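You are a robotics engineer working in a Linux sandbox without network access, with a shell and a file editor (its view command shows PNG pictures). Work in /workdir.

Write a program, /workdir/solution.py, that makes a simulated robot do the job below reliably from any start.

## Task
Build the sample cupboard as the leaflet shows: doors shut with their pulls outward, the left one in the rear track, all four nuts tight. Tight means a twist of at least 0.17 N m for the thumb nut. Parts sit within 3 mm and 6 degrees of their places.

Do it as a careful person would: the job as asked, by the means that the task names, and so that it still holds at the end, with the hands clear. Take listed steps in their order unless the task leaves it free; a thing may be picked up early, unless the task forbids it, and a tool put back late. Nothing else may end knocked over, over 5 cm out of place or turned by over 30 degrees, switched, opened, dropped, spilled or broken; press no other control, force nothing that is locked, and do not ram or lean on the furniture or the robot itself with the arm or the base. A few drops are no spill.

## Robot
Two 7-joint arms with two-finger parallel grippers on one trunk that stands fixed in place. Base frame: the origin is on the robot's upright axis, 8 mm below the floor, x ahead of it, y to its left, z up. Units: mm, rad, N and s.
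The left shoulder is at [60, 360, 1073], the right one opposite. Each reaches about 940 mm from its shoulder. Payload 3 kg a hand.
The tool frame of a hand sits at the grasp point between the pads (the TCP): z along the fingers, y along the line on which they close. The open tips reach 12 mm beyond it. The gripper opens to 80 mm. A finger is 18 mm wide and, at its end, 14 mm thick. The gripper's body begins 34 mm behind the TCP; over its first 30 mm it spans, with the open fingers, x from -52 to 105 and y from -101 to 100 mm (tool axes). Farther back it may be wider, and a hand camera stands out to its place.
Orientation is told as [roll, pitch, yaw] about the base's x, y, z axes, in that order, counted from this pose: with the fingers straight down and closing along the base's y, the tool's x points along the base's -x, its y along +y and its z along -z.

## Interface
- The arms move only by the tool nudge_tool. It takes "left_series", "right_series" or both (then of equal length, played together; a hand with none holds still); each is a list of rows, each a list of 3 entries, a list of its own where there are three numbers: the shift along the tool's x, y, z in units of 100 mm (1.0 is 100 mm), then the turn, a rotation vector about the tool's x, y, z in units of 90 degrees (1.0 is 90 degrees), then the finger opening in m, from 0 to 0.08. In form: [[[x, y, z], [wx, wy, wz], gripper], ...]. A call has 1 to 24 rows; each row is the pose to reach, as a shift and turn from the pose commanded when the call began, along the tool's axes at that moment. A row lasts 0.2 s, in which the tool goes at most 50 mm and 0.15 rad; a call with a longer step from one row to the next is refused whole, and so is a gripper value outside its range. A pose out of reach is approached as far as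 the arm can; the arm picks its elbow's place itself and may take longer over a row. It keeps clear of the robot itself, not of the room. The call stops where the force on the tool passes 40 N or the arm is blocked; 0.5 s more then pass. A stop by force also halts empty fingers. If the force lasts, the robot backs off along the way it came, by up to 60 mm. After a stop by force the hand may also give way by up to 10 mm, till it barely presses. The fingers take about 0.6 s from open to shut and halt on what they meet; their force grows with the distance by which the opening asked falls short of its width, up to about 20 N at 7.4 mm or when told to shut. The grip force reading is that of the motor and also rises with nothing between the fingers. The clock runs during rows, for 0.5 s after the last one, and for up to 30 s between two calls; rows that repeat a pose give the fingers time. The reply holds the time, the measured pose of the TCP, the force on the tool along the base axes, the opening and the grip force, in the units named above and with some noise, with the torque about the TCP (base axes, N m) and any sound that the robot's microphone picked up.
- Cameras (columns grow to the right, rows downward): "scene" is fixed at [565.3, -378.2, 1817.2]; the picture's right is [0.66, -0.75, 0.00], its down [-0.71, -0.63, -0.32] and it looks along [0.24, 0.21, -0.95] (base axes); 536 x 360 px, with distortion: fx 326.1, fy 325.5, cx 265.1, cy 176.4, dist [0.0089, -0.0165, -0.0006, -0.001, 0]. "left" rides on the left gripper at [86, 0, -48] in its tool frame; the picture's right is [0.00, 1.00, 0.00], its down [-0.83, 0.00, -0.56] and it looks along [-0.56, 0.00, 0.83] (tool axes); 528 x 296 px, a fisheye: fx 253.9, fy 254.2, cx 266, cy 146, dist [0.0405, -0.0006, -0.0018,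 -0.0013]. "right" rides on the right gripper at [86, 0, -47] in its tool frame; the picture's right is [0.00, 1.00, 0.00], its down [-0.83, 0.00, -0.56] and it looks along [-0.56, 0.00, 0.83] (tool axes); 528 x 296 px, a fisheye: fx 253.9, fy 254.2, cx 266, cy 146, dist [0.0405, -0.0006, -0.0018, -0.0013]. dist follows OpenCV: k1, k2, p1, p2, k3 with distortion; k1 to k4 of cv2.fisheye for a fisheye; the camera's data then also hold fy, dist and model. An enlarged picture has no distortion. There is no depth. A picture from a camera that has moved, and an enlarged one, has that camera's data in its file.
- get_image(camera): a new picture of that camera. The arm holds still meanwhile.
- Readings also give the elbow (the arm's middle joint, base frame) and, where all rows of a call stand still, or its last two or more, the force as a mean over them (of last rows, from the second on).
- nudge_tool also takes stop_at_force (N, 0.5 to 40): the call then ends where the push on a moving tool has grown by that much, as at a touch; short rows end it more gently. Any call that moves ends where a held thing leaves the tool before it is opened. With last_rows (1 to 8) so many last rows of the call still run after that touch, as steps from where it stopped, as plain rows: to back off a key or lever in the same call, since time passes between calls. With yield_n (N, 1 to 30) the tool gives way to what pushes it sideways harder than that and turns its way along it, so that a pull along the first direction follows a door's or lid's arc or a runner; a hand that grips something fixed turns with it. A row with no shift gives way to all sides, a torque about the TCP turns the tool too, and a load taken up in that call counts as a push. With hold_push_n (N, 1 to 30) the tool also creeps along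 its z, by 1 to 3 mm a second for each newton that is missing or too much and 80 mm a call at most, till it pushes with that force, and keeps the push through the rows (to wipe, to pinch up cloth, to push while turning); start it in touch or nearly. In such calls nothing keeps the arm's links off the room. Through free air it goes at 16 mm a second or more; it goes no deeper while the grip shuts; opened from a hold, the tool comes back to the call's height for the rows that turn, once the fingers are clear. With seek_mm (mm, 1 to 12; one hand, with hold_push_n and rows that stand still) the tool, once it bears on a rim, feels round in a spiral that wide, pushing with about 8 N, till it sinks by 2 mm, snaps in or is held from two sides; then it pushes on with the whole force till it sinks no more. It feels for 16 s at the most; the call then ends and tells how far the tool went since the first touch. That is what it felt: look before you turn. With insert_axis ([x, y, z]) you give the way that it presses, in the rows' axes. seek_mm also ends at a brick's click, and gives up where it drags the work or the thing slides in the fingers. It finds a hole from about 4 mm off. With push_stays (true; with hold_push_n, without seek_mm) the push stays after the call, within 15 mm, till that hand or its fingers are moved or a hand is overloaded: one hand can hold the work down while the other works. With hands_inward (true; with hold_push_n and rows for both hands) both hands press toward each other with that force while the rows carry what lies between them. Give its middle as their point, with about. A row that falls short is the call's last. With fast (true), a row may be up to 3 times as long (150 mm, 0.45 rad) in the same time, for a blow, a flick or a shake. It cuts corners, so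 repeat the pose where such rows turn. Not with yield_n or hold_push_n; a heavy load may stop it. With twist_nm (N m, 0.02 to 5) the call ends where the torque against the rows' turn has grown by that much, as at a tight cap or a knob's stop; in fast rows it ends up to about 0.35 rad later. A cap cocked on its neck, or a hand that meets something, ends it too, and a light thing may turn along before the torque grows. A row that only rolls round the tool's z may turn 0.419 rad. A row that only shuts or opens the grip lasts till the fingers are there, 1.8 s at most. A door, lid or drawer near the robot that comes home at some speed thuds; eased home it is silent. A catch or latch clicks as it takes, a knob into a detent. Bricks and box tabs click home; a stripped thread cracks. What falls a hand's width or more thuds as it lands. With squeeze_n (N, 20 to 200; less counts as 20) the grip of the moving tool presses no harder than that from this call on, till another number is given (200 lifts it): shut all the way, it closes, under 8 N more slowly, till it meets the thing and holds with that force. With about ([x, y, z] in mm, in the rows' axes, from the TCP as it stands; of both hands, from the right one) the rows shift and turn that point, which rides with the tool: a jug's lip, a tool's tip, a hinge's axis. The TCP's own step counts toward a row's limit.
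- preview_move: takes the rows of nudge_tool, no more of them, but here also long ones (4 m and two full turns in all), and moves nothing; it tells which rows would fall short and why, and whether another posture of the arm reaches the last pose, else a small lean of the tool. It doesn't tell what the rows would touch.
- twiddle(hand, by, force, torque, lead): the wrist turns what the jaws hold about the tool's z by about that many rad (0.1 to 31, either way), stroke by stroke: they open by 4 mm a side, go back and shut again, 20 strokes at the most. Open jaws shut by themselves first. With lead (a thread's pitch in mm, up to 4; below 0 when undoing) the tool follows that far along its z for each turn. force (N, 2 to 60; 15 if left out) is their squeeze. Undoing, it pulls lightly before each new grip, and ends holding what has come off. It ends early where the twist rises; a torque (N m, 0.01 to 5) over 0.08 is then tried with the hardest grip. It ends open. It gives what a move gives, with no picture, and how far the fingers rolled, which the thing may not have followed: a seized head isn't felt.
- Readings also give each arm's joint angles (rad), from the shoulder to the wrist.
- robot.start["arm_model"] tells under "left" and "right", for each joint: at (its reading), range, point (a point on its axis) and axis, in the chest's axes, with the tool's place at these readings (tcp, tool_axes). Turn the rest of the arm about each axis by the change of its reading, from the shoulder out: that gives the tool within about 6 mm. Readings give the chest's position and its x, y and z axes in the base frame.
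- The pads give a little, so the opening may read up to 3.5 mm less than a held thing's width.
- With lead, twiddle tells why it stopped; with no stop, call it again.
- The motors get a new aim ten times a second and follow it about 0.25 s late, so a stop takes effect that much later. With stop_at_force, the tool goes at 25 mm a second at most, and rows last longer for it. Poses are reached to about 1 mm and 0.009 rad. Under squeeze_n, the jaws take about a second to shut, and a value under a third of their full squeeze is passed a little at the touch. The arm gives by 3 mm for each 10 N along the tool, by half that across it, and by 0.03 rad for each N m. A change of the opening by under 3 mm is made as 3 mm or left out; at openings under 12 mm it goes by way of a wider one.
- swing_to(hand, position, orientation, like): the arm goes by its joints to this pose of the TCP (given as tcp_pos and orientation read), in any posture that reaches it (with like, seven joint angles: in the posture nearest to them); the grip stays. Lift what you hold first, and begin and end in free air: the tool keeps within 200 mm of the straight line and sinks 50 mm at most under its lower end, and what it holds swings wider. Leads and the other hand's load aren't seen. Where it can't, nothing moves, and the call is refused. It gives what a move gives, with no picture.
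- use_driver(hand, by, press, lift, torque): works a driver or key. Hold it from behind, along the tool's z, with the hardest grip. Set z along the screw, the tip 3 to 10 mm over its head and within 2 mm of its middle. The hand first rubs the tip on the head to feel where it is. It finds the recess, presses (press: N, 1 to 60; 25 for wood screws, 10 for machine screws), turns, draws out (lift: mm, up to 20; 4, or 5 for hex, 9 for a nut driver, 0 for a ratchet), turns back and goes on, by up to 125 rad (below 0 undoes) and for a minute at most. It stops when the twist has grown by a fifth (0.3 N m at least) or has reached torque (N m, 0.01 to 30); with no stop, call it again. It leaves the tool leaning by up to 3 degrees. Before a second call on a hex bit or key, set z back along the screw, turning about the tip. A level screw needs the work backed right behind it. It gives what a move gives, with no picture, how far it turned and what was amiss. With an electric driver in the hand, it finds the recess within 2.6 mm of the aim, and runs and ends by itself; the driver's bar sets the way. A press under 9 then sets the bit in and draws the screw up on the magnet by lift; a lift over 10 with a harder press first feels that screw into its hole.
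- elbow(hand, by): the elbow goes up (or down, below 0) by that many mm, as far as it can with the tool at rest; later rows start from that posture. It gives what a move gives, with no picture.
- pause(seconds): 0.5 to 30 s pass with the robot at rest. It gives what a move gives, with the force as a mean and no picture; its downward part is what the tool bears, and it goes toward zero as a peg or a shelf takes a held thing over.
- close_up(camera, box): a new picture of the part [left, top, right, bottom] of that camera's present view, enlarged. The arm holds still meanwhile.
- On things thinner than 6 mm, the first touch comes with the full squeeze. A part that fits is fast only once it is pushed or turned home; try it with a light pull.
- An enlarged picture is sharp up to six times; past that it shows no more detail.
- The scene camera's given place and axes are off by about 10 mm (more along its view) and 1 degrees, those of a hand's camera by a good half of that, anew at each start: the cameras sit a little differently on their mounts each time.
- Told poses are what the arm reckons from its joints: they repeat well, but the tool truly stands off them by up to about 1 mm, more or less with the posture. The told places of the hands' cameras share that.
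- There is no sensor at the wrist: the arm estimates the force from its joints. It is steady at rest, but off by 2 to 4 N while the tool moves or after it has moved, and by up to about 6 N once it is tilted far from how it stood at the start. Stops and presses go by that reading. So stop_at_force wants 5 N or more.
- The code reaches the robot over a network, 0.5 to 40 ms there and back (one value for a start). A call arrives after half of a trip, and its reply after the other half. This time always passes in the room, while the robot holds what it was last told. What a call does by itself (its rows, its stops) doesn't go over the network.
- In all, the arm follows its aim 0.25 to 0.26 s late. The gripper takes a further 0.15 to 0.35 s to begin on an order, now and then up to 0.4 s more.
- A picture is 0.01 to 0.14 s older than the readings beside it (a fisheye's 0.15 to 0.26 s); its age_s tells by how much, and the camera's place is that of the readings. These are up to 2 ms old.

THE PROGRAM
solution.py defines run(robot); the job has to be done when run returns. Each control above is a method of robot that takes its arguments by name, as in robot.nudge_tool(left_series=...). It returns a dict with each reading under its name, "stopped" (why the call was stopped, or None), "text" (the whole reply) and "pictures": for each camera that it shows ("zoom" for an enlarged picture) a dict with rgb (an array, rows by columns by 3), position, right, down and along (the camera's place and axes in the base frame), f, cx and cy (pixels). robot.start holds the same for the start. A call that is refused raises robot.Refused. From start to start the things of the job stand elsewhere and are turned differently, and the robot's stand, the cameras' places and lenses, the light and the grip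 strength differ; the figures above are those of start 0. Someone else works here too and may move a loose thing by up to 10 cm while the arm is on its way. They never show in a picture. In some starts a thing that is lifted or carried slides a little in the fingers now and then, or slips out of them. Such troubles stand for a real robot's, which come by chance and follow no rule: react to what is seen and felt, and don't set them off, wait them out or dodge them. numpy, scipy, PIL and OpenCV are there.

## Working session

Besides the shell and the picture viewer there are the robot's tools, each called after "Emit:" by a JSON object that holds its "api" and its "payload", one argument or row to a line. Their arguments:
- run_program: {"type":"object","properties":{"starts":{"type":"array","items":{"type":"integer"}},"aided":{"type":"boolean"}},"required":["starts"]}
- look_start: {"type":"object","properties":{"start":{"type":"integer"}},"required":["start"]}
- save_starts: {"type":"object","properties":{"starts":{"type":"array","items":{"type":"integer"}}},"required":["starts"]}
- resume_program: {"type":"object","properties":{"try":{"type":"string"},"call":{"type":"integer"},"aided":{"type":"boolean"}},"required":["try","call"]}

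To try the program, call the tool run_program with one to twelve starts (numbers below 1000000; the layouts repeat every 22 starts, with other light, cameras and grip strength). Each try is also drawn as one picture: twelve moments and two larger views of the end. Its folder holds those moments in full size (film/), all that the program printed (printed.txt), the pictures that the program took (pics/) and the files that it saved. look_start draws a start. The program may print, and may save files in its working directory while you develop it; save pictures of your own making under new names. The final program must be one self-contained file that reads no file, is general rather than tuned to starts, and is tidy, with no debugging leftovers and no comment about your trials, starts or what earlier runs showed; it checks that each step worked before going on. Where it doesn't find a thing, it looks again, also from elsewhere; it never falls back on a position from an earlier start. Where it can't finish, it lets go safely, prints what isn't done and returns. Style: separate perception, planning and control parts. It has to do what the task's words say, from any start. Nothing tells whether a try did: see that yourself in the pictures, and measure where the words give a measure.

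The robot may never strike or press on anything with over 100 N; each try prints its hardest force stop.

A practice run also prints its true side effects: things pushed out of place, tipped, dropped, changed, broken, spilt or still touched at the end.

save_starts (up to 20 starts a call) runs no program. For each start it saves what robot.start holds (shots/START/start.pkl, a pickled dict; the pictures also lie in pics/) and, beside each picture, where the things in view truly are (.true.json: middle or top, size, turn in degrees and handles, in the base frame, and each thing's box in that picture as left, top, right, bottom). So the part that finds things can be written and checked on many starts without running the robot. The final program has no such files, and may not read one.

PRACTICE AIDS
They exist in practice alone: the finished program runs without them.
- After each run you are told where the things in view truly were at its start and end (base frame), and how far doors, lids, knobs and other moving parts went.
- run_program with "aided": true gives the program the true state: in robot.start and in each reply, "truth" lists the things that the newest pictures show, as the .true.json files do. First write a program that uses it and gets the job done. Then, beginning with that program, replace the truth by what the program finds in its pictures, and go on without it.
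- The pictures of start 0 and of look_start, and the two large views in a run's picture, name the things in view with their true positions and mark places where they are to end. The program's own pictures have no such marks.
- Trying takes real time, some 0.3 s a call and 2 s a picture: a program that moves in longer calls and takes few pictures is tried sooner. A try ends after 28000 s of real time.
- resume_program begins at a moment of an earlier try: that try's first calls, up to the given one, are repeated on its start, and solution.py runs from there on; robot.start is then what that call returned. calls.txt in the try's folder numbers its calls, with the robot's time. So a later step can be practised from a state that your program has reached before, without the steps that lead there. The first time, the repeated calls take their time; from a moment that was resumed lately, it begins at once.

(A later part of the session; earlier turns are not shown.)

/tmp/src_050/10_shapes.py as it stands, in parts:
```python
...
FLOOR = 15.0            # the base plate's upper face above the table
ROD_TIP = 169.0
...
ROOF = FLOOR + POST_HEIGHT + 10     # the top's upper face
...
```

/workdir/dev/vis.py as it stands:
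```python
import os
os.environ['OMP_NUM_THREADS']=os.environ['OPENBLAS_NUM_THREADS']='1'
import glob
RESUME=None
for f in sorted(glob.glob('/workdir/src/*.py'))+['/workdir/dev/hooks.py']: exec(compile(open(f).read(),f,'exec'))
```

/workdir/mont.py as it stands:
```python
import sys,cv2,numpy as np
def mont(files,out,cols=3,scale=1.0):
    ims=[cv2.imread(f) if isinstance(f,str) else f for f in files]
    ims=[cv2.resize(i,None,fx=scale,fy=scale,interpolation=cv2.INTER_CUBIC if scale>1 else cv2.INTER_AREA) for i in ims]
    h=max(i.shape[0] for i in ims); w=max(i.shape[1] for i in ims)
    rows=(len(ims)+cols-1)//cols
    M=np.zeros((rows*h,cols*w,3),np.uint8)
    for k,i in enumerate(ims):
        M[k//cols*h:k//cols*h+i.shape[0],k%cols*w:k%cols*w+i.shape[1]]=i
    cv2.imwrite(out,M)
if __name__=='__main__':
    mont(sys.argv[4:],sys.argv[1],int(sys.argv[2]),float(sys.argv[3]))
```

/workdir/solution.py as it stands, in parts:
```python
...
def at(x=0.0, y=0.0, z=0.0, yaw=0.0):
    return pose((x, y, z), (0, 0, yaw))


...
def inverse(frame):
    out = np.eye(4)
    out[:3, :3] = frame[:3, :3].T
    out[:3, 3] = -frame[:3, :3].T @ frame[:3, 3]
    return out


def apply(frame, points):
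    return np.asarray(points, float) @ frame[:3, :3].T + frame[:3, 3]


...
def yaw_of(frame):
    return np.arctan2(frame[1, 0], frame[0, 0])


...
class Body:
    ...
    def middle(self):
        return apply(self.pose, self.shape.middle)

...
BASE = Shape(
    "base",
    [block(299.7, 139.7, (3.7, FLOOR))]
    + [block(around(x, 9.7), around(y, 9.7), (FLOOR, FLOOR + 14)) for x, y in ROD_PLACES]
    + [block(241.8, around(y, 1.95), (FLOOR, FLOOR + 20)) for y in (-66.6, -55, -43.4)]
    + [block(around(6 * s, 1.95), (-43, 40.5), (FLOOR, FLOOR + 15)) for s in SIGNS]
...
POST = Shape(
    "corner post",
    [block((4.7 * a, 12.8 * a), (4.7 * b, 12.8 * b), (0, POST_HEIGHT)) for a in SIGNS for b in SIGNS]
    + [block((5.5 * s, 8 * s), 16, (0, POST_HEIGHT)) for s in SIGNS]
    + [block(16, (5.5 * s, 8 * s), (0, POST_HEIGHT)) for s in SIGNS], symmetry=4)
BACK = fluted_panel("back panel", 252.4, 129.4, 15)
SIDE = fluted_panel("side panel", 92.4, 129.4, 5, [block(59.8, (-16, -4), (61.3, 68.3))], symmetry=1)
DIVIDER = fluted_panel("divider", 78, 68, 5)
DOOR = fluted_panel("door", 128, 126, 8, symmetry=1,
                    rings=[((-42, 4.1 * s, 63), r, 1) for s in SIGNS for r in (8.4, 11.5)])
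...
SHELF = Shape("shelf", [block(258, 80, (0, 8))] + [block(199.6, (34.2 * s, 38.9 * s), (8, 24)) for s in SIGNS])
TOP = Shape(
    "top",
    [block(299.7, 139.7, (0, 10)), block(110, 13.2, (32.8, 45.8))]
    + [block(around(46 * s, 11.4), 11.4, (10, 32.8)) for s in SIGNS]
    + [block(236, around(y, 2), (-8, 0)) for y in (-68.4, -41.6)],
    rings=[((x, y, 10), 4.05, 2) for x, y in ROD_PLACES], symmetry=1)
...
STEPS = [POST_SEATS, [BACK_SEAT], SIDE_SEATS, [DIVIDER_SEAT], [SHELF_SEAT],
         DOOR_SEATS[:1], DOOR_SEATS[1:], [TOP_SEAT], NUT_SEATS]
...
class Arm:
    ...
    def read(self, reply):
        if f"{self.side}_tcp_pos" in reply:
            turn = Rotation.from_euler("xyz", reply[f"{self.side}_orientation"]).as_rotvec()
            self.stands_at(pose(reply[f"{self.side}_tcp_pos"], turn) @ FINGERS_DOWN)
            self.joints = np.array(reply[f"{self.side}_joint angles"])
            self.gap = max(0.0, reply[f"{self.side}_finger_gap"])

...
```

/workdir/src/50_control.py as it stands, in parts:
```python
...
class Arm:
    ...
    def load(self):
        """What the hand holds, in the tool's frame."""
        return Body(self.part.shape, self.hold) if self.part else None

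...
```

Emit:
{"api": "run_program", "payload": {
  "starts": [258,259,260,261,262,263,286,265,266,267,268,269]
}}

```text
start 258: the program ran to its end; ended at 2018 s after 1298 calls; force stops 0; side effects: none; picture: runs/055_start258/film.png
truly, at the start (base frame, mm): cupboard base middle [665.0, -191.0, 818.0], turned -100.0 degrees; corner post middle [560.0, -439.0, 810.0], turned -95.0 degrees; corner post middle [619.0, -445.0, 810.0], turned -95.0 degrees; corner post middle [679.0, -450.0, 810.0], turned -95.0 degrees; corner post middle [739.0, -455.0, 810.0], turned -95.0 degrees; back panel middle [873.0, 81.0, 807.0], turned -112.0 degrees; side panel middle [723.0, 55.0, 807.0], turned -112.0 degrees; sliding door middle [781.0, 185.0, 805.0], turned -112.0 degrees; side panel middle [781.0, 32.0, 807.0], turned -112.0 degrees; sliding door middle [839.0, 162.0, 805.0], turned -112.0 degrees; divider panel middle [689.0, 122.0, 776.0], turned -112.0 degrees; lipped shelf middle [798.0, -277.0, 745.0], turned 81.0 degrees; cupboard top middle [594.0, -617.0, 766.0], turned -175.0 degrees; thumb nut middle [580.0, 0.0, 741.0], turned -65.0 degrees; thumb nut middle [552.0, -132.0, 741.0], turned -149.0 degrees; thumb nut middle [527.0, -206.0, 741.0], turned -115.0 degrees
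truly, at the end (base frame, mm): cupboard base middle [574.0, -150.0, 818.0], turned -104.0 degrees; corner post middle [660.0, -32.0, 814.0], turned -14.0 degrees; corner post middle [489.0, -268.0, 814.0], turned -13.0 degrees; corner post middle [596.0, -294.0, 814.0], turned -14.0 degrees; corner post middle [553.0, -5.0, 814.0], turned -14.0 degrees; back panel middle [628.0, -163.0, 814.0], turned 76.0 degrees; side panel middle [543.0, -275.0, 814.0], turned 167.0 degrees; sliding door middle [540.0, -82.0, 814.0], turned -104.0 degrees; side panel middle [606.0, -24.0, 814.0], turned -14.0 degrees; sliding door middle [501.0, -192.0, 814.0], turned 76.0 degrees; divider panel middle [574.0, -149.0, 783.0], turned 166.0 degrees; lipped shelf middle [575.0, -150.0, 830.0], turned 76.0 degrees; cupboard top middle [575.0, -150.0, 898.0], turned -104.0 degrees; thumb nut middle [660.0, -32.0, 897.0], turned -98.0 degrees; thumb nut middle [489.0, -268.0, 897.0], turned -179.0 degrees; thumb nut middle [595.0, -294.0, 897.0], turned 71.0 degrees
The cupboard is built.

start 259: the program ran to its end; ended at 1908 s after 1280 calls; force stops 0; side effects: none; picture: runs/055_start259/film.png
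truly, at the start (base frame, mm): cupboard base middle [552.0, 71.0, 821.0], turned -76.0 degrees; corner post middle [462.0, -159.0, 813.0], turned -75.0 degrees; corner post middle [520.0, -143.0, 813.0], turned -75.0 degrees; corner post middle [578.0, -127.0, 813.0], turned -75.0 degrees; corner post middle [636.0, -111.0, 813.0], turned -75.0 degrees; back panel middle [567.0, 432.0, 810.0], turned -86.0 degrees; side panel middle [442.0, 344.0, 810.0], turned -86.0 degrees; sliding door middle [440.0, 486.0, 808.0], turned -86.0 degrees; side panel middle [504.0, 348.0, 810.0], turned -86.0 degrees; sliding door middle [502.0, 490.0, 808.0], turned -86.0 degrees; divider panel middle [384.0, 391.0, 779.0], turned -86.0 degrees; lipped shelf middle [726.0, 96.0, 748.0], turned -73.0 degrees; cupboard top middle [654.0, -243.0, 769.0], turned -159.0 degrees; thumb nut middle [426.0, 60.0, 744.0], turned -142.0 degrees; thumb nut middle [387.0, 128.0, 744.0], turned 11.0 degrees; thumb nut middle [430.0, 0.0, 744.0], turned 95.0 degrees
truly, at the end (base frame, mm): cupboard base middle [483.0, 53.0, 821.0], turned -76.0 degrees; corner post middle [569.0, -65.0, 817.0], turned -77.0 degrees; corner post middle [504.0, 196.0, 817.0], turned 14.0 degrees; corner post middle [462.0, -92.0, 817.0], turned -75.0 degrees; corner post middle [397.0, 171.0, 817.0], turned 15.0 degrees; back panel middle [537.0, 65.0, 817.0], turned -76.0 degrees; side panel middle [453.0, 178.0, 817.0], turned 13.0 degrees; sliding door middle [438.0, -18.0, 817.0], turned 104.0 degrees; side panel middle [515.0, -72.0, 817.0], turned -166.0 degrees; sliding door middle [422.0, 97.0, 817.0], turned -76.0 degrees; divider panel middle [483.0, 53.0, 786.0], turned -166.0 degrees; lipped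 shelf middle [484.0, 52.0, 833.0], turned -76.0 degrees; cupboard top middle [483.0, 52.0, 901.0], turned -76.0 degrees; thumb nut middle [504.0, 197.0, 900.0], turned -149.0 degrees; thumb nut middle [397.0, 170.0, 900.0], turned -39.0 degrees; thumb nut middle [569.0, -65.0, 900.0], turned 94.0 degrees
The cupboard is built.

start 260: the program ran to its end; ended at 1869 s after 1253 calls; force stops 0; side effects: none; picture: runs/055_start260/film.png
truly, at the start (base frame, mm): cupboard base middle [738.0, 65.0, 823.0], turned -86.0 degrees; corner post middle [692.0, -136.0, 816.0], turned -85.0 degrees; corner post middle [751.0, -131.0, 816.0], turned -85.0 degrees; corner post middle [811.0, -125.0, 816.0], turned -85.0 degrees; corner post middle [871.0, -120.0, 816.0], turned -85.0 degrees; back panel middle [831.0, 437.0, 813.0], turned -78.0 degrees; side panel middle [721.0, 332.0, 813.0], turned -78.0 degrees; sliding door middle [697.0, 472.0, 811.0], turned -78.0 degrees; side panel middle [781.0, 345.0, 813.0], turned -78.0 degrees; sliding door middle [758.0, 485.0, 811.0], turned -78.0 degrees; divider panel middle [656.0, 369.0, 782.0], turned -78.0 degrees; lipped shelf middle [877.0, 65.0, 751.0], turned -84.0 degrees; cupboard top middle [738.0, -307.0, 772.0], turned 179.0 degrees; thumb nut middle [594.0, 66.0, 747.0], turned 92.0 degrees; thumb nut middle [576.0, -37.0, 747.0], turned -79.0 degrees; thumb nut middle [631.0, -68.0, 747.0], turned -75.0 degrees
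truly, at the end (base frame, mm): cupboard base middle [615.0, 57.0, 823.0], turned -86.0 degrees; corner post middle [680.0, -74.0, 820.0], turned -86.0 degrees; corner post middle [549.0, 188.0, 820.0], turned 4.0 degrees; corner post middle [659.0, 196.0, 820.0], turned -85.0 degrees; corner post middle [570.0, -82.0, 820.0], turned 4.0 degrees; back panel middle [670.0, 61.0, 820.0], turned -85.0 degrees; side panel middle [625.0, -72.0, 820.0], turned -175.0 degrees; sliding door middle [561.0, 110.0, 820.0], turned -86.0 degrees; side panel middle [604.0, 186.0, 820.0], turned 4.0 degrees; sliding door middle [558.0, -6.0, 820.0], turned 94.0 degrees; divider panel middle [615.0, 57.0, 789.0], turned -176.0 degrees; lipped shelf middle [616.0, 56.0, 836.0], turned -85.0 degrees; cupboard top middle [615.0, 58.0, 904.0], turned -86.0 degrees; thumb nut middle [659.0, 196.0, 903.0], turned 127.0 degrees; thumb nut middle [570.0, -82.0, 903.0], turned -93.0 degrees; thumb nut middle [550.0, 188.0, 903.0], turned 47.0 degrees
The cupboard is built.

start 261: the program ran to its end; ended at 1861 s after 1246 calls; force stops 0; side effects: none; picture: runs/055_start261/film.png
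truly, at the start (base frame, mm): cupboard base middle [622.0, 19.0, 830.0], turned -92.0 degrees; corner post middle [515.0, -237.0, 822.0], turned -89.0 degrees; corner post middle [575.0, -236.0, 822.0], turned -89.0 degrees; corner post middle [635.0, -235.0, 822.0], turned -89.0 degrees; corner post middle [695.0, -233.0, 822.0], turned -89.0 degrees; back panel middle [667.0, 332.0, 819.0], turned -98.0 degrees; side panel middle [527.0, 270.0, 819.0], turned -98.0 degrees; sliding door middle [553.0, 410.0, 817.0], turned -98.0 degrees; side panel middle [588.0, 262.0, 819.0], turned -98.0 degrees; sliding door middle [614.0, 402.0, 817.0], turned -98.0 degrees; divider panel middle [478.0, 328.0, 788.0], turned -98.0 degrees; lipped shelf middle [768.0, 25.0, 757.0], turned -87.0 degrees; cupboard top middle [726.0, -401.0, 778.0], turned 179.0 degrees; thumb nut middle [475.0, 127.0, 753.0], turned 38.0 degrees; thumb nut middle [478.0, 16.0, 753.0], turned -128.0 degrees; thumb nut middle [475.0, -56.0, 753.0], turned 145.0 degrees
truly, at the end (base frame, mm): cupboard base middle [521.0, 14.0, 830.0], turned -92.0 degrees; corner post middle [461.0, -119.0, 826.0], turned -1.0 degrees; corner post middle [571.0, -123.0, 826.0], turned -95.0 degrees; corner post middle [581.0, 147.0, 826.0], turned -2.0 degrees; corner post middle [471.0, 151.0, 826.0], turned -3.0 degrees; back panel middle [576.0, 12.0, 826.0], turned -92.0 degrees; side panel middle [525.0, 143.0, 826.0], turned -2.0 degrees; sliding door middle [458.0, -40.0, 826.0], turned 88.0 degrees; side panel middle [515.0, -115.0, 826.0], turned 178.0 degrees; sliding door middle [474.0, 73.0, 826.0], turned -92.0 degrees; divider panel middle [520.0, 14.0, 795.0], turned 178.0 degrees; lipped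 shelf middle [521.0, 14.0, 842.0], turned -92.0 degrees; cupboard top middle [522.0, 14.0, 910.0], turned -92.0 degrees; thumb nut middle [471.0, 151.0, 909.0], turned 147.0 degrees; thumb nut middle [571.0, -123.0, 909.0], turned -148.0 degrees; thumb nut middle [581.0, 147.0, 909.0], turned -18.0 degrees
The cupboard is built.

start 262: the program ran to its end; ended at 1874 s after 1291 calls; force stops 0; side effects: none; picture: runs/055_start262/film.png
truly, at the start (base frame, mm): cupboard base middle [691.0, 77.0, 822.0], turned -88.0 degrees; corner post middle [632.0, -149.0, 814.0], turned -89.0 degrees; corner post middle [692.0, -149.0, 814.0], turned -89.0 degrees; corner post middle [752.0, -148.0, 814.0], turned -89.0 degrees; corner post middle [812.0, -147.0, 814.0], turned -89.0 degrees; back panel middle [789.0, 378.0, 811.0], turned -96.0 degrees; side panel middle [652.0, 312.0, 811.0], turned -96.0 degrees; sliding door middle [673.0, 453.0, 809.0], turned -96.0 degrees; side panel middle [713.0, 306.0, 811.0], turned -96.0 degrees; sliding door middle [734.0, 446.0, 809.0], turned -96.0 degrees; divider panel middle [601.0, 368.0, 780.0], turned -96.0 degrees; lipped shelf middle [827.0, 80.0, 749.0], turned -91.0 degrees; cupboard top middle [716.0, -319.0, 770.0], turned 154.0 degrees; thumb nut middle [572.0, 185.0, 745.0], turned -89.0 degrees; thumb nut middle [579.0, 79.0, 745.0], turned -76.0 degrees; thumb nut middle [571.0, -43.0, 745.0], turned -1.0 degrees
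truly, at the end (base frame, mm): cupboard base middle [578.0, 63.0, 822.0], turned -89.0 degrees; corner post middle [520.0, 197.0, 818.0], turned -89.0 degrees; corner post middle [631.0, 199.0, 818.0], turned 2.0 degrees; corner post middle [635.0, -72.0, 818.0], turned 1.0 degrees; corner post middle [525.0, -74.0, 818.0], turned -178.0 degrees; back panel middle [633.0, 63.0, 818.0], turned -89.0 degrees; side panel middle [576.0, 192.0, 818.0], turned 1.0 degrees; sliding door middle [528.0, 119.0, 818.0], turned -89.0 degrees; side panel middle [580.0, -67.0, 818.0], turned -179.0 degrees; sliding door middle [518.0, 5.0, 818.0], turned 91.0 degrees; divider panel middle [578.0, 63.0, 787.0], turned -179.0 degrees; lipped shelf middle [577.0, 63.0, 834.0], turned -89.0 degrees; cupboard top middle [579.0, 63.0, 902.0], turned -89.0 degrees; thumb nut middle [520.0, 197.0, 901.0], turned -57.0 degrees; thumb nut middle [635.0, -71.0, 901.0], turned -50.0 degrees; thumb nut middle [525.0, -73.0, 901.0], turned 69.0 degrees
The cupboard is built.

start 263: the program ran to its end; ended at 1948 s after 1320 calls; force stops 0; side effects: none; picture: runs/055_start263/film.png
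truly, at the start (base frame, mm): cupboard base middle [637.0, 64.0, 830.0], turned -86.0 degrees; corner post middle [541.0, -141.0, 823.0], turned -94.0 degrees; corner post middle [601.0, -146.0, 823.0], turned -94.0 degrees; corner post middle [661.0, -151.0, 823.0], turned -94.0 degrees; corner post middle [721.0, -155.0, 823.0], turned -94.0 degrees; back panel middle [762.0, 441.0, 819.0], turned -85.0 degrees; side panel middle [640.0, 350.0, 819.0], turned -85.0 degrees; sliding door middle [633.0, 492.0, 818.0], turned -85.0 degrees; side panel middle [702.0, 356.0, 819.0], turned -85.0 degrees; sliding door middle [695.0, 498.0, 818.0], turned -85.0 degrees; divider panel middle [580.0, 395.0, 789.0], turned -85.0 degrees; lipped shelf middle [775.0, 167.0, 758.0], turned -88.0 degrees; cupboard top middle [728.0, -321.0, 779.0], turned -169.0 degrees; thumb nut middle [459.0, 218.0, 754.0], turned -168.0 degrees; thumb nut middle [504.0, 159.0, 754.0], turned -43.0 degrees; thumb nut middle [526.0, 4.0, 754.0], turned 24.0 degrees
truly, at the end (base frame, mm): cupboard base middle [519.0, 77.0, 830.0], turned -86.0 degrees; corner post middle [564.0, 216.0, 827.0], turned 4.0 degrees; corner post middle [474.0, -62.0, 827.0], turned -86.0 degrees; corner post middle [454.0, 207.0, 827.0], turned 5.0 degrees; corner post middle [584.0, -53.0, 827.0], turned -85.0 degrees; back panel middle [574.0, 82.0, 826.0], turned -86.0 degrees; side panel middle [529.0, -52.0, 826.0], turned -175.0 degrees; sliding door middle [466.0, 131.0, 827.0], turned -86.0 degrees; side panel middle [509.0, 205.0, 826.0], turned 4.0 degrees; sliding door middle [463.0, 16.0, 827.0], turned 94.0 degrees; divider panel middle [517.0, 77.0, 796.0], turned -176.0 degrees; lipped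 shelf middle [519.0, 76.0, 842.0], turned -85.0 degrees; cupboard top middle [519.0, 76.0, 911.0], turned -86.0 degrees; thumb nut middle [454.0, 207.0, 910.0], turned -97.0 degrees; thumb nut middle [584.0, -54.0, 910.0], turned -63.0 degrees; thumb nut middle [474.0, -62.0, 910.0], turned -70.0 degrees
The cupboard is built.

start 286: the program ran to its end; ended at 1912 s after 1294 calls; force stops 0; side effects: none; picture: runs/055_start286/film.png
truly, at the start (base frame, mm): cupboard base middle [741.0, -80.0, 832.0], turned 90.0 degrees; corner post middle [648.0, -310.0, 825.0], turned -84.0 degrees; corner post middle [707.0, -304.0, 825.0], turned -84.0 degrees; corner post middle [767.0, -297.0, 825.0], turned -84.0 degrees; corner post middle [827.0, -290.0, 825.0], turned -84.0 degrees; back panel middle [886.0, 240.0, 821.0], turned -94.0 degrees; side panel middle [751.0, 169.0, 821.0], turned -94.0 degrees; sliding door middle [767.0, 310.0, 820.0], turned -94.0 degrees; side panel middle [813.0, 165.0, 821.0], turned -94.0 degrees; sliding door middle [828.0, 306.0, 820.0], turned -94.0 degrees; divider panel middle [698.0, 223.0, 791.0], turned -94.0 degrees; lipped shelf middle [905.0, -84.0, 760.0], turned -96.0 degrees; cupboard top middle [791.0, -472.0, 781.0], turned 179.0 degrees; thumb nut middle [612.0, 64.0, 756.0], turned 121.0 degrees; thumb nut middle [632.0, -10.0, 756.0], turned -81.0 degrees; thumb nut middle [606.0, -98.0, 756.0], turned -122.0 degrees
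truly, at the end (base frame, mm): cupboard base middle [629.0, -57.0, 832.0], turned 85.0 degrees; corner post middle [585.0, 82.0, 829.0], turned -7.0 degrees; corner post middle [672.0, -196.0, 829.0], turned -94.0 degrees; corner post middle [695.0, 73.0, 829.0], turned 87.0 degrees; corner post middle [563.0, -187.0, 829.0], turned -4.0 degrees; back panel middle [573.0, -53.0, 828.0], turned -95.0 degrees; side panel middle [618.0, -186.0, 828.0], turned 175.0 degrees; sliding door middle [694.0, -5.0, 829.0], turned -95.0 degrees; side panel middle [639.0, 71.0, 828.0], turned -5.0 degrees; sliding door middle [673.0, -119.0, 829.0], turned 85.0 degrees; divider panel middle [631.0, -58.0, 798.0], turned -5.0 degrees; lipped shelf middle [629.0, -58.0, 844.0], turned -94.0 degrees; cupboard top middle [629.0, -57.0, 913.0], turned 85.0 degrees; thumb nut middle [585.0, 82.0, 912.0], turned 56.0 degrees; thumb nut middle [695.0, 73.0, 912.0], turned 167.0 degrees; thumb nut middle [673.0, -196.0, 912.0], turned -145.0 degrees
The cupboard is built.

start 265: the program ran to its end; ended at 1802 s after 1215 calls; force stops 0; side effects: none; picture: runs/055_start265/film.png
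truly, at the start (base frame, mm): cupboard base middle [700.0, -54.0, 823.0], turned -91.0 degrees; corner post middle [563.0, -280.0, 815.0], turned -98.0 degrees; corner post middle [623.0, -288.0, 815.0], turned -98.0 degrees; corner post middle [682.0, -296.0, 815.0], turned -98.0 degrees; corner post middle [741.0, -305.0, 815.0], turned -98.0 degrees; back panel middle [815.0, 253.0, 812.0], turned -94.0 degrees; side panel middle [679.0, 183.0, 812.0], turned -94.0 degrees; sliding door middle [696.0, 324.0, 810.0], turned -94.0 degrees; side panel middle [741.0, 179.0, 812.0], turned -94.0 degrees; sliding door middle [758.0, 320.0, 810.0], turned -94.0 degrees; divider panel middle [627.0, 238.0, 781.0], turned -94.0 degrees; lipped shelf middle [843.0, -48.0, 750.0], turned -95.0 degrees; cupboard top middle [675.0, -460.0, 771.0], turned 157.0 degrees; thumb nut middle [569.0, 112.0, 746.0], turned 36.0 degrees; thumb nut middle [575.0, -45.0, 746.0], turned -94.0 degrees; thumb nut middle [541.0, -112.0, 746.0], turned 177.0 degrees
truly, at the end (base frame, mm): cupboard base middle [588.0, -40.0, 823.0], turned -96.0 degrees; corner post middle [519.0, -169.0, 819.0], turned -6.0 degrees; corner post middle [629.0, -180.0, 819.0], turned -95.0 degrees; corner post middle [546.0, 100.0, 819.0], turned -96.0 degrees; corner post middle [656.0, 89.0, 819.0], turned -6.0 degrees; back panel middle [642.0, -45.0, 819.0], turned -96.0 degrees; side panel middle [574.0, -169.0, 819.0], turned 174.0 degrees; sliding door middle [545.0, 22.0, 819.0], turned -96.0 degrees; side panel middle [600.0, 88.0, 819.0], turned -6.0 degrees; sliding door middle [522.0, -92.0, 819.0], turned 84.0 degrees; divider panel middle [587.0, -40.0, 788.0], turned 174.0 degrees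; lipped shelf middle [588.0, -41.0, 835.0], turned -96.0 degrees; cupboard top middle [588.0, -40.0, 903.0], turned -96.0 degrees; thumb nut middle [629.0, -180.0, 902.0], turned -167.0 degrees; thumb nut middle [547.0, 100.0, 902.0], turned -23.0 degrees; thumb nut middle [656.0, 88.0, 902.0], turned -71.0 degrees
The cupboard is built.

start 266: the program ran to its end; ended at 1964 s after 1261 calls; force stops 0; side effects: none; picture: runs/055_start266/film.png
truly, at the start (base frame, mm): cupboard base middle [714.0, 8.0, 832.0], turned -94.0 degrees; corner post middle [666.0, -248.0, 824.0], turned -80.0 degrees; corner post middle [725.0, -237.0, 824.0], turned -80.0 degrees; corner post middle [784.0, -227.0, 824.0], turned -80.0 degrees; corner post middle [843.0, -216.0, 824.0], turned -80.0 degrees; back panel middle [878.0, 344.0, 821.0], turned -79.0 degrees; side panel middle [766.0, 241.0, 821.0], turned -79.0 degrees; sliding door middle [745.0, 381.0, 819.0], turned -79.0 degrees; side panel middle [827.0, 253.0, 821.0], turned -79.0 degrees; sliding door middle [806.0, 393.0, 819.0], turned -79.0 degrees; divider panel middle [702.0, 279.0, 790.0], turned -79.0 degrees; lipped shelf middle [858.0, 9.0, 759.0], turned -94.0 degrees; cupboard top middle [699.0, -389.0, 780.0], turned -177.0 degrees; thumb nut middle [600.0, 205.0, 755.0], turned 133.0 degrees; thumb nut middle [590.0, 114.0, 755.0], turned 12.0 degrees; thumb nut middle [568.0, -104.0, 755.0], turned -163.0 degrees
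truly, at the end (base frame, mm): cupboard base middle [621.0, -9.0, 832.0], turned -94.0 degrees; corner post middle [575.0, 130.0, 828.0], turned -95.0 degrees; corner post middle [686.0, 122.0, 828.0], turned 86.0 degrees; corner post middle [666.0, -148.0, 828.0], turned -3.0 degrees; corner post middle [556.0, -140.0, 828.0], turned -5.0 degrees; back panel middle [676.0, -12.0, 828.0], turned -94.0 degrees; side panel middle [611.0, -138.0, 828.0], turned 176.0 degrees; sliding door middle [576.0, 52.0, 828.0], turned -94.0 degrees; side panel middle [630.0, 119.0, 828.0], turned -4.0 degrees; sliding door middle [556.0, -62.0, 828.0], turned 86.0 degrees; divider panel middle [620.0, -9.0, 797.0], turned 176.0 degrees; lipped shelf middle [621.0, -9.0, 844.0], turned -94.0 degrees; cupboard top middle [621.0, -8.0, 912.0], turned -94.0 degrees; thumb nut middle [666.0, -148.0, 911.0], turned 61.0 degrees; thumb nut middle [576.0, 130.0, 911.0], turned -9.0 degrees; thumb nut middle [556.0, -140.0, 911.0], turned 174.0 degrees
The cupboard is built.

start 267: the program ran to its end; ended at 2053 s after 1359 calls; force stops 0; side effects: none; picture: runs/055_start267/film.png
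truly, at the start (base frame, mm): cupboard base middle [697.0, 224.0, 815.0], turned -74.0 degrees; corner post middle [659.0, 14.0, 808.0], turned -76.0 degrees; corner post middle [717.0, 28.0, 808.0], turned -76.0 degrees; corner post middle [775.0, 42.0, 808.0], turned -76.0 degrees; corner post middle [834.0, 56.0, 808.0], turned -76.0 degrees; back panel middle [705.0, 606.0, 805.0], turned -82.0 degrees; side panel middle [586.0, 509.0, 805.0], turned -82.0 degrees; sliding door middle [573.0, 651.0, 803.0], turned -82.0 degrees; side panel middle [648.0, 518.0, 805.0], turned -82.0 degrees; sliding door middle [635.0, 659.0, 803.0], turned -82.0 degrees; divider panel middle [524.0, 552.0, 774.0], turned -82.0 degrees; lipped shelf middle [844.0, 310.0, 743.0], turned -73.0 degrees; cupboard top middle [811.0, -121.0, 764.0], turned 176.0 degrees; thumb nut middle [524.0, 369.0, 739.0], turned 6.0 degrees; thumb nut middle [594.0, 408.0, 739.0], turned -50.0 degrees; thumb nut middle [558.0, 256.0, 739.0], turned 66.0 degrees
truly, at the end (base frame, mm): cupboard base middle [589.0, 197.0, 815.0], turned -78.0 degrees; corner post middle [614.0, 341.0, 812.0], turned 12.0 degrees; corner post middle [507.0, 317.0, 812.0], turned -78.0 degrees; corner post middle [670.0, 76.0, 812.0], turned -169.0 degrees; corner post middle [562.0, 54.0, 812.0], turned 12.0 degrees; back panel middle [643.0, 208.0, 812.0], turned -78.0 degrees; side panel middle [615.0, 71.0, 812.0], turned -168.0 degrees; sliding door middle [541.0, 128.0, 812.0], turned 102.0 degrees; side panel middle [562.0, 323.0, 812.0], turned 12.0 degrees; sliding door middle [529.0, 243.0, 812.0], turned -78.0 degrees; divider panel middle [588.0, 197.0, 781.0], turned -168.0 degrees; lipped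 shelf middle [590.0, 197.0, 828.0], turned -78.0 degrees; cupboard top middle [589.0, 197.0, 896.0], turned -78.0 degrees; thumb nut middle [507.0, 318.0, 895.0], turned -85.0 degrees; thumb nut middle [615.0, 341.0, 895.0], turned -110.0 degrees; thumb nut middle [563.0, 54.0, 895.0], turned -38.0 degrees
The cupboard is built.

start 268: the program ran to its end; ended at 1987 s after 1311 calls; force stops 0; side effects: none; picture: runs/055_start268/film.png
truly, at the start (base frame, mm): cupboard base middle [593.0, -25.0, 831.0], turned -99.0 degrees; corner post middle [540.0, -276.0, 823.0], turned -96.0 degrees; corner post middle [599.0, -283.0, 823.0], turned -96.0 degrees; corner post middle [659.0, -289.0, 823.0], turned -96.0 degrees; corner post middle [719.0, -295.0, 823.0], turned -96.0 degrees; back panel middle [826.0, 248.0, 820.0], turned -103.0 degrees; side panel middle [681.0, 200.0, 820.0], turned -103.0 degrees; sliding door middle [720.0, 337.0, 818.0], turned -103.0 degrees; side panel middle [741.0, 186.0, 820.0], turned -103.0 degrees; sliding door middle [780.0, 322.0, 818.0], turned -103.0 degrees; divider panel middle [638.0, 262.0, 789.0], turned -103.0 degrees; lipped shelf middle [747.0, -78.0, 758.0], turned -109.0 degrees; cupboard top middle [564.0, -409.0, 779.0], turned 173.0 degrees; thumb nut middle [487.0, 155.0, 754.0], turned 82.0 degrees; thumb nut middle [486.0, 4.0, 754.0], turned -20.0 degrees; thumb nut middle [462.0, -140.0, 754.0], turned 84.0 degrees
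truly, at the end (base frame, mm): cupboard base middle [511.0, -8.0, 831.0], turned -103.0 degrees; corner post middle [535.0, -152.0, 827.0], turned -104.0 degrees; corner post middle [427.0, -127.0, 827.0], turned -13.0 degrees; corner post middle [596.0, 110.0, 827.0], turned -13.0 degrees; corner post middle [488.0, 136.0, 827.0], turned -13.0 degrees; back panel middle [566.0, -21.0, 827.0], turned -103.0 degrees; side panel middle [483.0, -134.0, 827.0], turned 167.0 degrees; sliding door middle [477.0, 59.0, 827.0], turned -103.0 degrees; side panel middle [540.0, 117.0, 827.0], turned -14.0 degrees; sliding door middle [439.0, -51.0, 827.0], turned 77.0 degrees; divider panel middle [512.0, -8.0, 796.0], turned 167.0 degrees; lipped shelf middle [511.0, -7.0, 843.0], turned -103.0 degrees; cupboard top middle [512.0, -9.0, 911.0], turned -103.0 degrees; thumb nut middle [596.0, 111.0, 910.0], turned 54.0 degrees; thumb nut middle [534.0, -152.0, 910.0], turned -51.0 degrees; thumb nut middle [488.0, 136.0, 910.0], turned -127.0 degrees
The cupboard is built.

start 269: the program ran to its end; ended at 1939 s after 1307 calls; force stops 0; side effects: none; picture: runs/055_start269/film.png
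truly, at the start (base frame, mm): cupboard base middle [577.0, -193.0, 816.0], turned -102.0 degrees; corner post middle [400.0, -384.0, 809.0], turned -101.0 degrees; corner post middle [459.0, -396.0, 809.0], turned -101.0 degrees; corner post middle [517.0, -408.0, 809.0], turned -101.0 degrees; corner post middle [576.0, -420.0, 809.0], turned -101.0 degrees; back panel middle [743.0, 140.0, 805.0], turned -88.0 degrees; side panel middle [616.0, 56.0, 805.0], turned -88.0 degrees; sliding door middle [617.0, 198.0, 804.0], turned -88.0 degrees; side panel middle [678.0, 58.0, 805.0], turned -88.0 degrees; sliding door middle [679.0, 200.0, 804.0], turned -88.0 degrees; divider panel middle [558.0, 105.0, 775.0], turned -88.0 degrees; lipped shelf middle [721.0, -264.0, 744.0], turned -110.0 degrees; cupboard top middle [497.0, -563.0, 765.0], turned 170.0 degrees; thumb nut middle [484.0, -64.0, 740.0], turned 52.0 degrees; thumb nut middle [485.0, -125.0, 740.0], turned -92.0 degrees; thumb nut middle [429.0, -192.0, 740.0], turned -162.0 degrees
truly, at the end (base frame, mm): cupboard base middle [478.0, -170.0, 816.0], turned -102.0 degrees; corner post middle [560.0, -50.0, 813.0], turned -10.0 degrees; corner post middle [452.0, -27.0, 813.0], turned -103.0 degrees; corner post middle [505.0, -314.0, 813.0], turned -102.0 degrees; corner post middle [398.0, -292.0, 813.0], turned -101.0 degrees; back panel middle [533.0, -182.0, 812.0], turned -102.0 degrees; side panel middle [504.0, -44.0, 812.0], turned -12.0 degrees; sliding door middle [442.0, -104.0, 813.0], turned -102.0 degrees; side panel middle [453.0, -297.0, 812.0], turned 168.0 degrees; sliding door middle [407.0, -214.0, 813.0], turned 78.0 degrees; divider panel middle [478.0, -170.0, 782.0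], turned 169.0 degrees; lipped shelf middle [478.0, -170.0, 828.0], turned -102.0 degrees; cupboard top middle [479.0, -170.0, 897.0], turned -102.0 degrees; thumb nut middle [560.0, -49.0, 896.0], turned -14.0 degrees; thumb nut middle [397.0, -291.0, 896.0], turned -175.0 degrees; thumb nut middle [505.0, -314.0, 896.0], turned -96.0 degrees
The cupboard is built.
```

```bash
cd /workdir; cmp solution.py /tmp/final_055.py && echo same; ls runs/055_start258; cat > /tmp/v.py <<'E'
exec(open('/workdir/dev/vis.py').read())
R={258:"574 -150 818 -104;660 -32 814 -14;489 -268 814 -13;596 -294 814 -14;553 -5 814 -14;628 -163 814 76;543 -275 814 167;540 -82 814 -104;606 -24 814 -14;501 -192 814 76;574 -149 783 166;575 -150 830 76;575 -150 898 -104",
259:"483 53 821 -76;569 -65 817 -77;504 196 817 14;462 -92 817 -75;397 171 817 15;537 65 817 -76;453 178 817 13;438 -18 817 104;515 -72 817 -166;422 97 817 -76;483 53 786 -166;484 52 833 -76;483 52 901 -76",
260:"615 57 823 -86;680 -74 820 -86;549 188 820 4;659 196 820 -85;570 -82 820 4;670 61 820 -85;625 -72 820 -175;561 110 820 -86;604 186 820 4;558 -6 820 94;615 57 789 -176;616 56 836 -85;615 58 904 -86",
261:"521 14 830 -92;461 -119 826 -1;571 -123 826 -95;581 147 826 -2;471 151 826 -3;576 12 826 -92;525 143 826 -2;458 -40 826 88;515 -115 826 178;474 73 826 -92;520 14 795 178;521 14 842 -92;522 14 910 -92",
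262:"578 63 822 -89;520 197 818 -89;631 199 818 2;635 -72 818 1;525 -74 818 -178;633 63 818 -89;576 192 818 1;528 119 818 -89;580 -67 818 -179;518 5 818 91;578 63 787 -179;577 63 834 -89;579 63 902 -89",
263:"519 77 830 -86;564 216 827 4;474 -62 827 -86;454 207 827 5;584 -53 827 -85;574 82 826 -86;529 -52 826 -175;466 131 827 -86;509 205 826 4;463 16 827 94;517 77 796 -176;519 76 842 -85;519 76 911 -86",
286:"629 -57 832 85;585 82 829 -7;672 -196 829 -94;695 73 829 87;563 -187 829 -4;573 -53 828 -95;618 -186 828 175;694 -5 829 -95;639 71 828 -5;673 -119 829 85;631 -58 798 -5;629 -58 844 -94;629 -57 913 85",
265:"588 -40 823 -96;519 -169 819 -6;629 -180 819 -95;546 100 819 -96;656 89 819 -6;642 -45 819 -96;574 -169 819 174;545 22 819 -96;600 88 819 -6;522 -92 819 84;587 -40 788 174;588 -41 835 -96;588 -40 903 -96",
266:"621 -9 832 -94;575 130 828 -95;686 122 828 86;666 -148 828 -3;556 -140 828 -5;676 -12 828 -94;611 -138 828 176;576 52 828 -94;630 119 828 -4;556 -62 828 86;620 -9 797 176;621 -9 844 -94;621 -8 912 -94",
267:"589 197 815 -78;614 341 812 12;507 317 812 -78;670 76 812 -169;562 54 812 12;643 208 812 -78;615 71 812 -168;541 128 812 102;562 323 812 12;529 243 812 -78;588 197 781 -168;590 197 828 -78;589 197 896 -78",
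268:"511 -8 831 -103;535 -152 827 -104;427 -127 827 -13;596 110 827 -13;488 136 827 -13;566 -21 827 -103;483 -134 827 167;477 59 827 -103;540 117 827 -14;439 -51 827 77;512 -8 796 167;511 -7 843 -103;512 -9 911 -103",
269:"478 -170 816 -102;560 -50 813 -10;452 -27 813 -103;505 -314 813 -102;398 -292 813 -101;533 -182 812 -102;504 -44 812 -12;442 -104 813 -102;453 -297 812 168;407 -214 813 78;478 -170 782 169;478 -170 828 -102;479 -170 897 -102"}
S=[POST]*4+[BACK,SIDE,DOOR,SIDE,DOOR,DIVIDER,SHELF,TOP]
for k,s in R.items():
    v=np.array([x.split() for x in s.split(';')],float); b=v[0]
    B=inverse(at(*b[:2],b[2]-BASE.middle[2],np.radians(b[3]))); out=[]
    for sh,t in zip(S,v[1:]):
        p=apply(B,t[:3]); seat=min((s for st in STEPS for s in st if s.shape is sh),key=lambda s:np.linalg.norm(apply(s.pose,sh.middle)-p))
        per=360/sh.symmetry; a=(t[3]-b[3]-np.degrees(yaw_of(seat.pose))+per/2)%per-per/2
        out.append((np.linalg.norm(p-apply(seat.pose,sh.middle)),abs(a),seat.name))
    print(k,len({o[2] for o in out}),'worst %.1f mm (%s), %.0f deg; doors'%(max(out)[0],max(out)[2],max(o[1] for o in out)),['%.1f'%o[0] for o in out if 'door' in o[2]])
E
python3 /tmp/v.py; F=""; for r in runs/055*; do F="$F $(ls $r/pics/*zoom.png | sort -V | tail -1)"; done; python3 mont.py /tmp/m.png 4 0.7 $F; for r in runs/055*; do echo $r $(awk '{print $4}' $r/calls.txt | sort | uniq -c | tr -s ' \n' ' '); done; tail -3 runs/055_start267/calls.txt
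```

```text
same
calls.txt
film
film.png
pics
printed.txt
solution.py
258 12 worst 2.5 mm (shelf), 1 deg; doors ['1.6', '1.7']
259 12 worst 2.7 mm (shelf), 1 deg; doors ['1.6', '1.8']
260 12 worst 3.6 mm (shelf), 1 deg; doors ['3.0', '2.8']
261 12 worst 2.4 mm (right side panel), 3 deg; doors ['2.3', '1.7']
262 12 worst 2.5 mm (shelf), 1 deg; doors ['1.9', '1.8']
263 12 worst 2.9 mm (top), 1 deg; doors ['2.6', '2.8']
286 12 worst 3.0 mm (divider), 2 deg; doors ['2.7', '2.6']
265 12 worst 2.5 mm (shelf), 1 deg; doors ['1.7', '1.9']
266 12 worst 2.3 mm (shelf), 1 deg; doors ['1.6', '1.7']
267 12 worst 3.4 mm (shelf), 1 deg; doors ['2.7', '2.6']
268 12 worst 2.5 mm (shelf), 1 deg; doors ['1.9', '1.7']
269 12 worst 3.6 mm (front right post), 2 deg; doors ['2.7', '2.6']
runs/055_start258 210 close_up 747 nudge_tool 123 pause 148 preview_move 70 swing_to
runs/055_start259 224 close_up 743 nudge_tool 136 pause 142 preview_move 35 swing_to
runs/055_start260 210 close_up 714 nudge_tool 125 pause 138 preview_move 66 swing_to
runs/055_start261 211 close_up 713 nudge_tool 123 pause 140 preview_move 59 swing_to
runs/055_start262 217 close_up 721 nudge_tool 129 pause 142 preview_move 82 swing_to
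runs/055_start263 228 close_up 752 nudge_tool 142 pause 146 preview_move 52 swing_to
runs/055_start265 216 close_up 700 nudge_tool 130 pause 127 preview_move 42 swing_to
runs/055_start266 217 close_up 739 nudge_tool 130 pause 134 preview_move 41 swing_to
runs/055_start267 240 close_up 776 nudge_tool 152 pause 144 preview_move 47 swing_to
runs/055_start268 217 close_up 737 nudge_tool 127 pause 153 preview_move 77 swing_to
runs/055_start269 227 close_up 743 nudge_tool 139 pause 140 preview_move 58 swing_to
runs/055_start286 220 close_up 746 nudge_tool 136 pause 141 preview_move 51 swing_to
1357 2050.4 s nudge_tool
1358 2050.5 s preview_move
1359 2053.4 s nudge_tool
```

View /tmp/m.png

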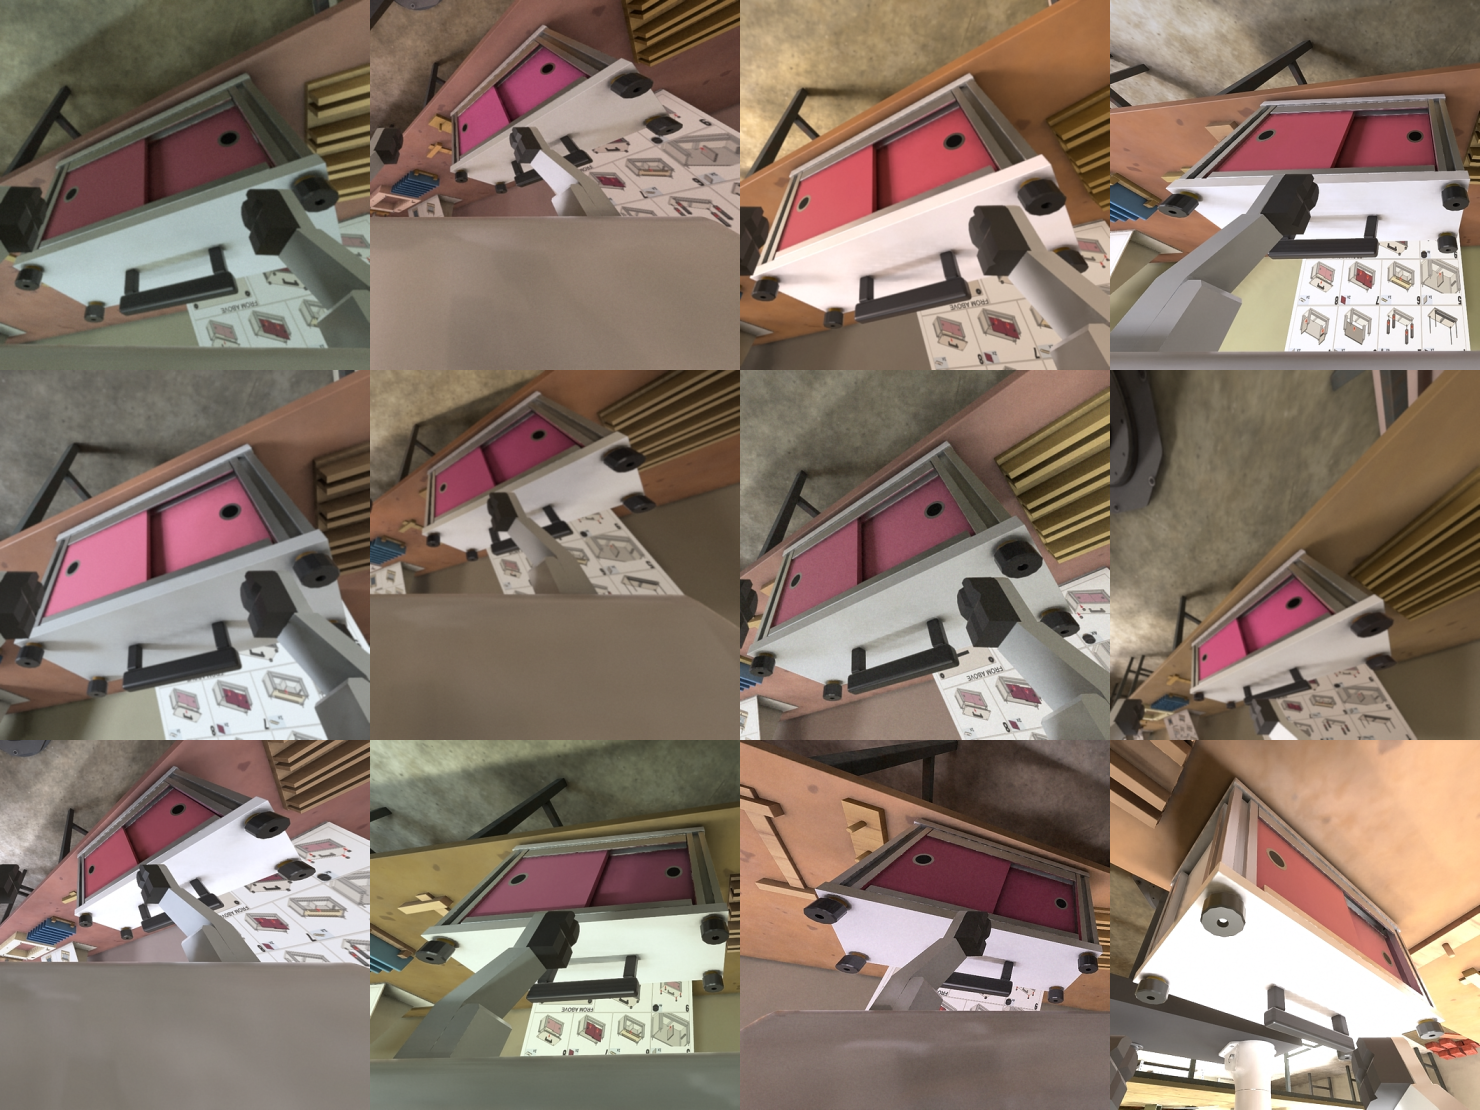

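```bash
cd /workdir && cat >> /tmp/v.py <<'E'
import json
seen={}
for f in glob.glob('shots/0/pics/*.true.json')+glob.glob('shots/0/*.true.json'):
    J=json.load(open(f)); J=J if isinstance(J,list) else J.get('things',J)
    for t in J:
        if t['name'] in NAMES: seen.setdefault(t['name'],t)
for n,t in seen.items(): print(n,t.get('size'),'model',NAMES[n].high-NAMES[n].low,'middle',NAMES[n].middle, 'low z',NAMES[n].low[2])
import collections; Z=collections.defaultdict(list)
for k,s in R.items():
    v=np.array([x.split() for x in s.split(';')],float); b=v[0]
    B=inverse(at(*b[:2],b[2]-BASE.middle[2],np.radians(b[3]))); out=[]
    for sh,t in zip(S,v[1:]):
        p=apply(B,t[:3]); seat=min((s for st in STEPS for s in st if s.shape is sh),key=lambda s:np.linalg.norm(apply(s.pose,sh.middle)-p))
        d=p-apply(seat.pose,sh.middle); Z[sh.name].append(d[2]); out.append((round(float(np.hypot(*d[:2])),1),seat.name))
    print(k,'sideways worst',max(out))
print({k:round(float(np.mean(v)),2) for k,v in Z.items()})
print('FLOOR',FLOOR,'ROD_TIP',ROD_TIP,'ROOF',ROOF)
E
python3 /tmp/v.py | tail -n +13; grep -n "^BASE" -A10 src/10_shapes.py; F=""; for r in runs/055*; do F="$F $(ls $r/film/*.png | sort -V | tail -1)"; done; python3 mont.py /tmp/m.png 3 1.0 $F
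```

```text
cupboard base [300.0, 140.0, 169.0] model [299.7 139.7 163.8] middle [ 0.   0.  85.6] low z 3.7
corner post [26.0, 26.0, 130.0] model [ 25.6  25.6 130. ] middle [ 0.  0. 65.] low z 0.0
back panel [252.0, 8.0, 129.0] model [252.4   8.  129.4] middle [ 0.   0.  64.7] low z 0.0
side panel [92.0, 20.0, 129.0] model [ 92.4  20.  129.4] middle [ 0.  -6.  64.7] low z 0.0
sliding door [128.0, 8.0, 126.0] model [128.   8. 126.] middle [ 0.  0. 63.] low z 0.0
divider panel [78.0, 8.0, 68.0] model [78.  8. 68.] middle [ 0.  0. 34.] low z 0.0
lipped shelf [258.0, 80.0, 24.0] model [258.  80.  24.] middle [ 0.  0. 12.] low z 0.0
cupboard top [300.0, 140.0, 54.0] model [299.7 139.7  53.8] middle [ 0.   0.  18.9] low z -8.0
thumb nut [25.0, 25.0, 16.0] model [23.5 23.5 16. ] middle [0. 0. 8.] low z 0.0
258 sideways worst (1.4, 'front right post')
259 sideways worst (1.7, 'rear left post')
260 sideways worst (2.0, 'left side panel')
261 sideways worst (1.7, 'right door')
262 sideways worst (1.1, 'right side panel')
263 sideways worst (1.2, 'rear right post')
286 sideways worst (1.5, 'divider')
265 sideways worst (1.5, 'left side panel')
266 sideways worst (1.0, 'top')
267 sideways worst (1.3, 'front right post')
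268 sideways worst (1.8, 'divider')
269 sideways worst (2.5, 'front right post')
{'corner post': 2.02, 'back panel': 2.07, 'side panel': 2.07, 'door': 2.02, 'divider': 2.02, 'shelf': 2.47, 'top': 2.12}
FLOOR 15.0 ROD_TIP 169.0 ROOF 155.0
174:BASE = Shape(
175-    "base",
176-    [block(299.7, 139.7, (3.7, FLOOR))]
177-    + [block(around(x, 9.7), around(y, 9.7), (FLOOR, FLOOR + 14)) for x, y in ROD_PLACES]
178-    + [block(241.8, around(y, 1.95), (FLOOR, FLOOR + 20)) for y in (-66.6, -55, -43.4)]
179-    + [block(around(6 * s, 1.95), (-43, 40.5), (FLOOR, FLOOR + 15)) for s in SIGNS]
180-    + [block(13.95, (40.5, 42.4), (FLOOR, FLOOR + 15))],
181-    rods=[(x, y, 2.95, FLOOR + 14, ROD_TIP - 1.5) for x, y in ROD_PLACES],
182-    rings=[((x, y, ROD_TIP - 0.3), 2.0, 2) for x, y in ROD_PLACES], symmetry=1)
183-POST = Shape(
184-    "corner post",
```

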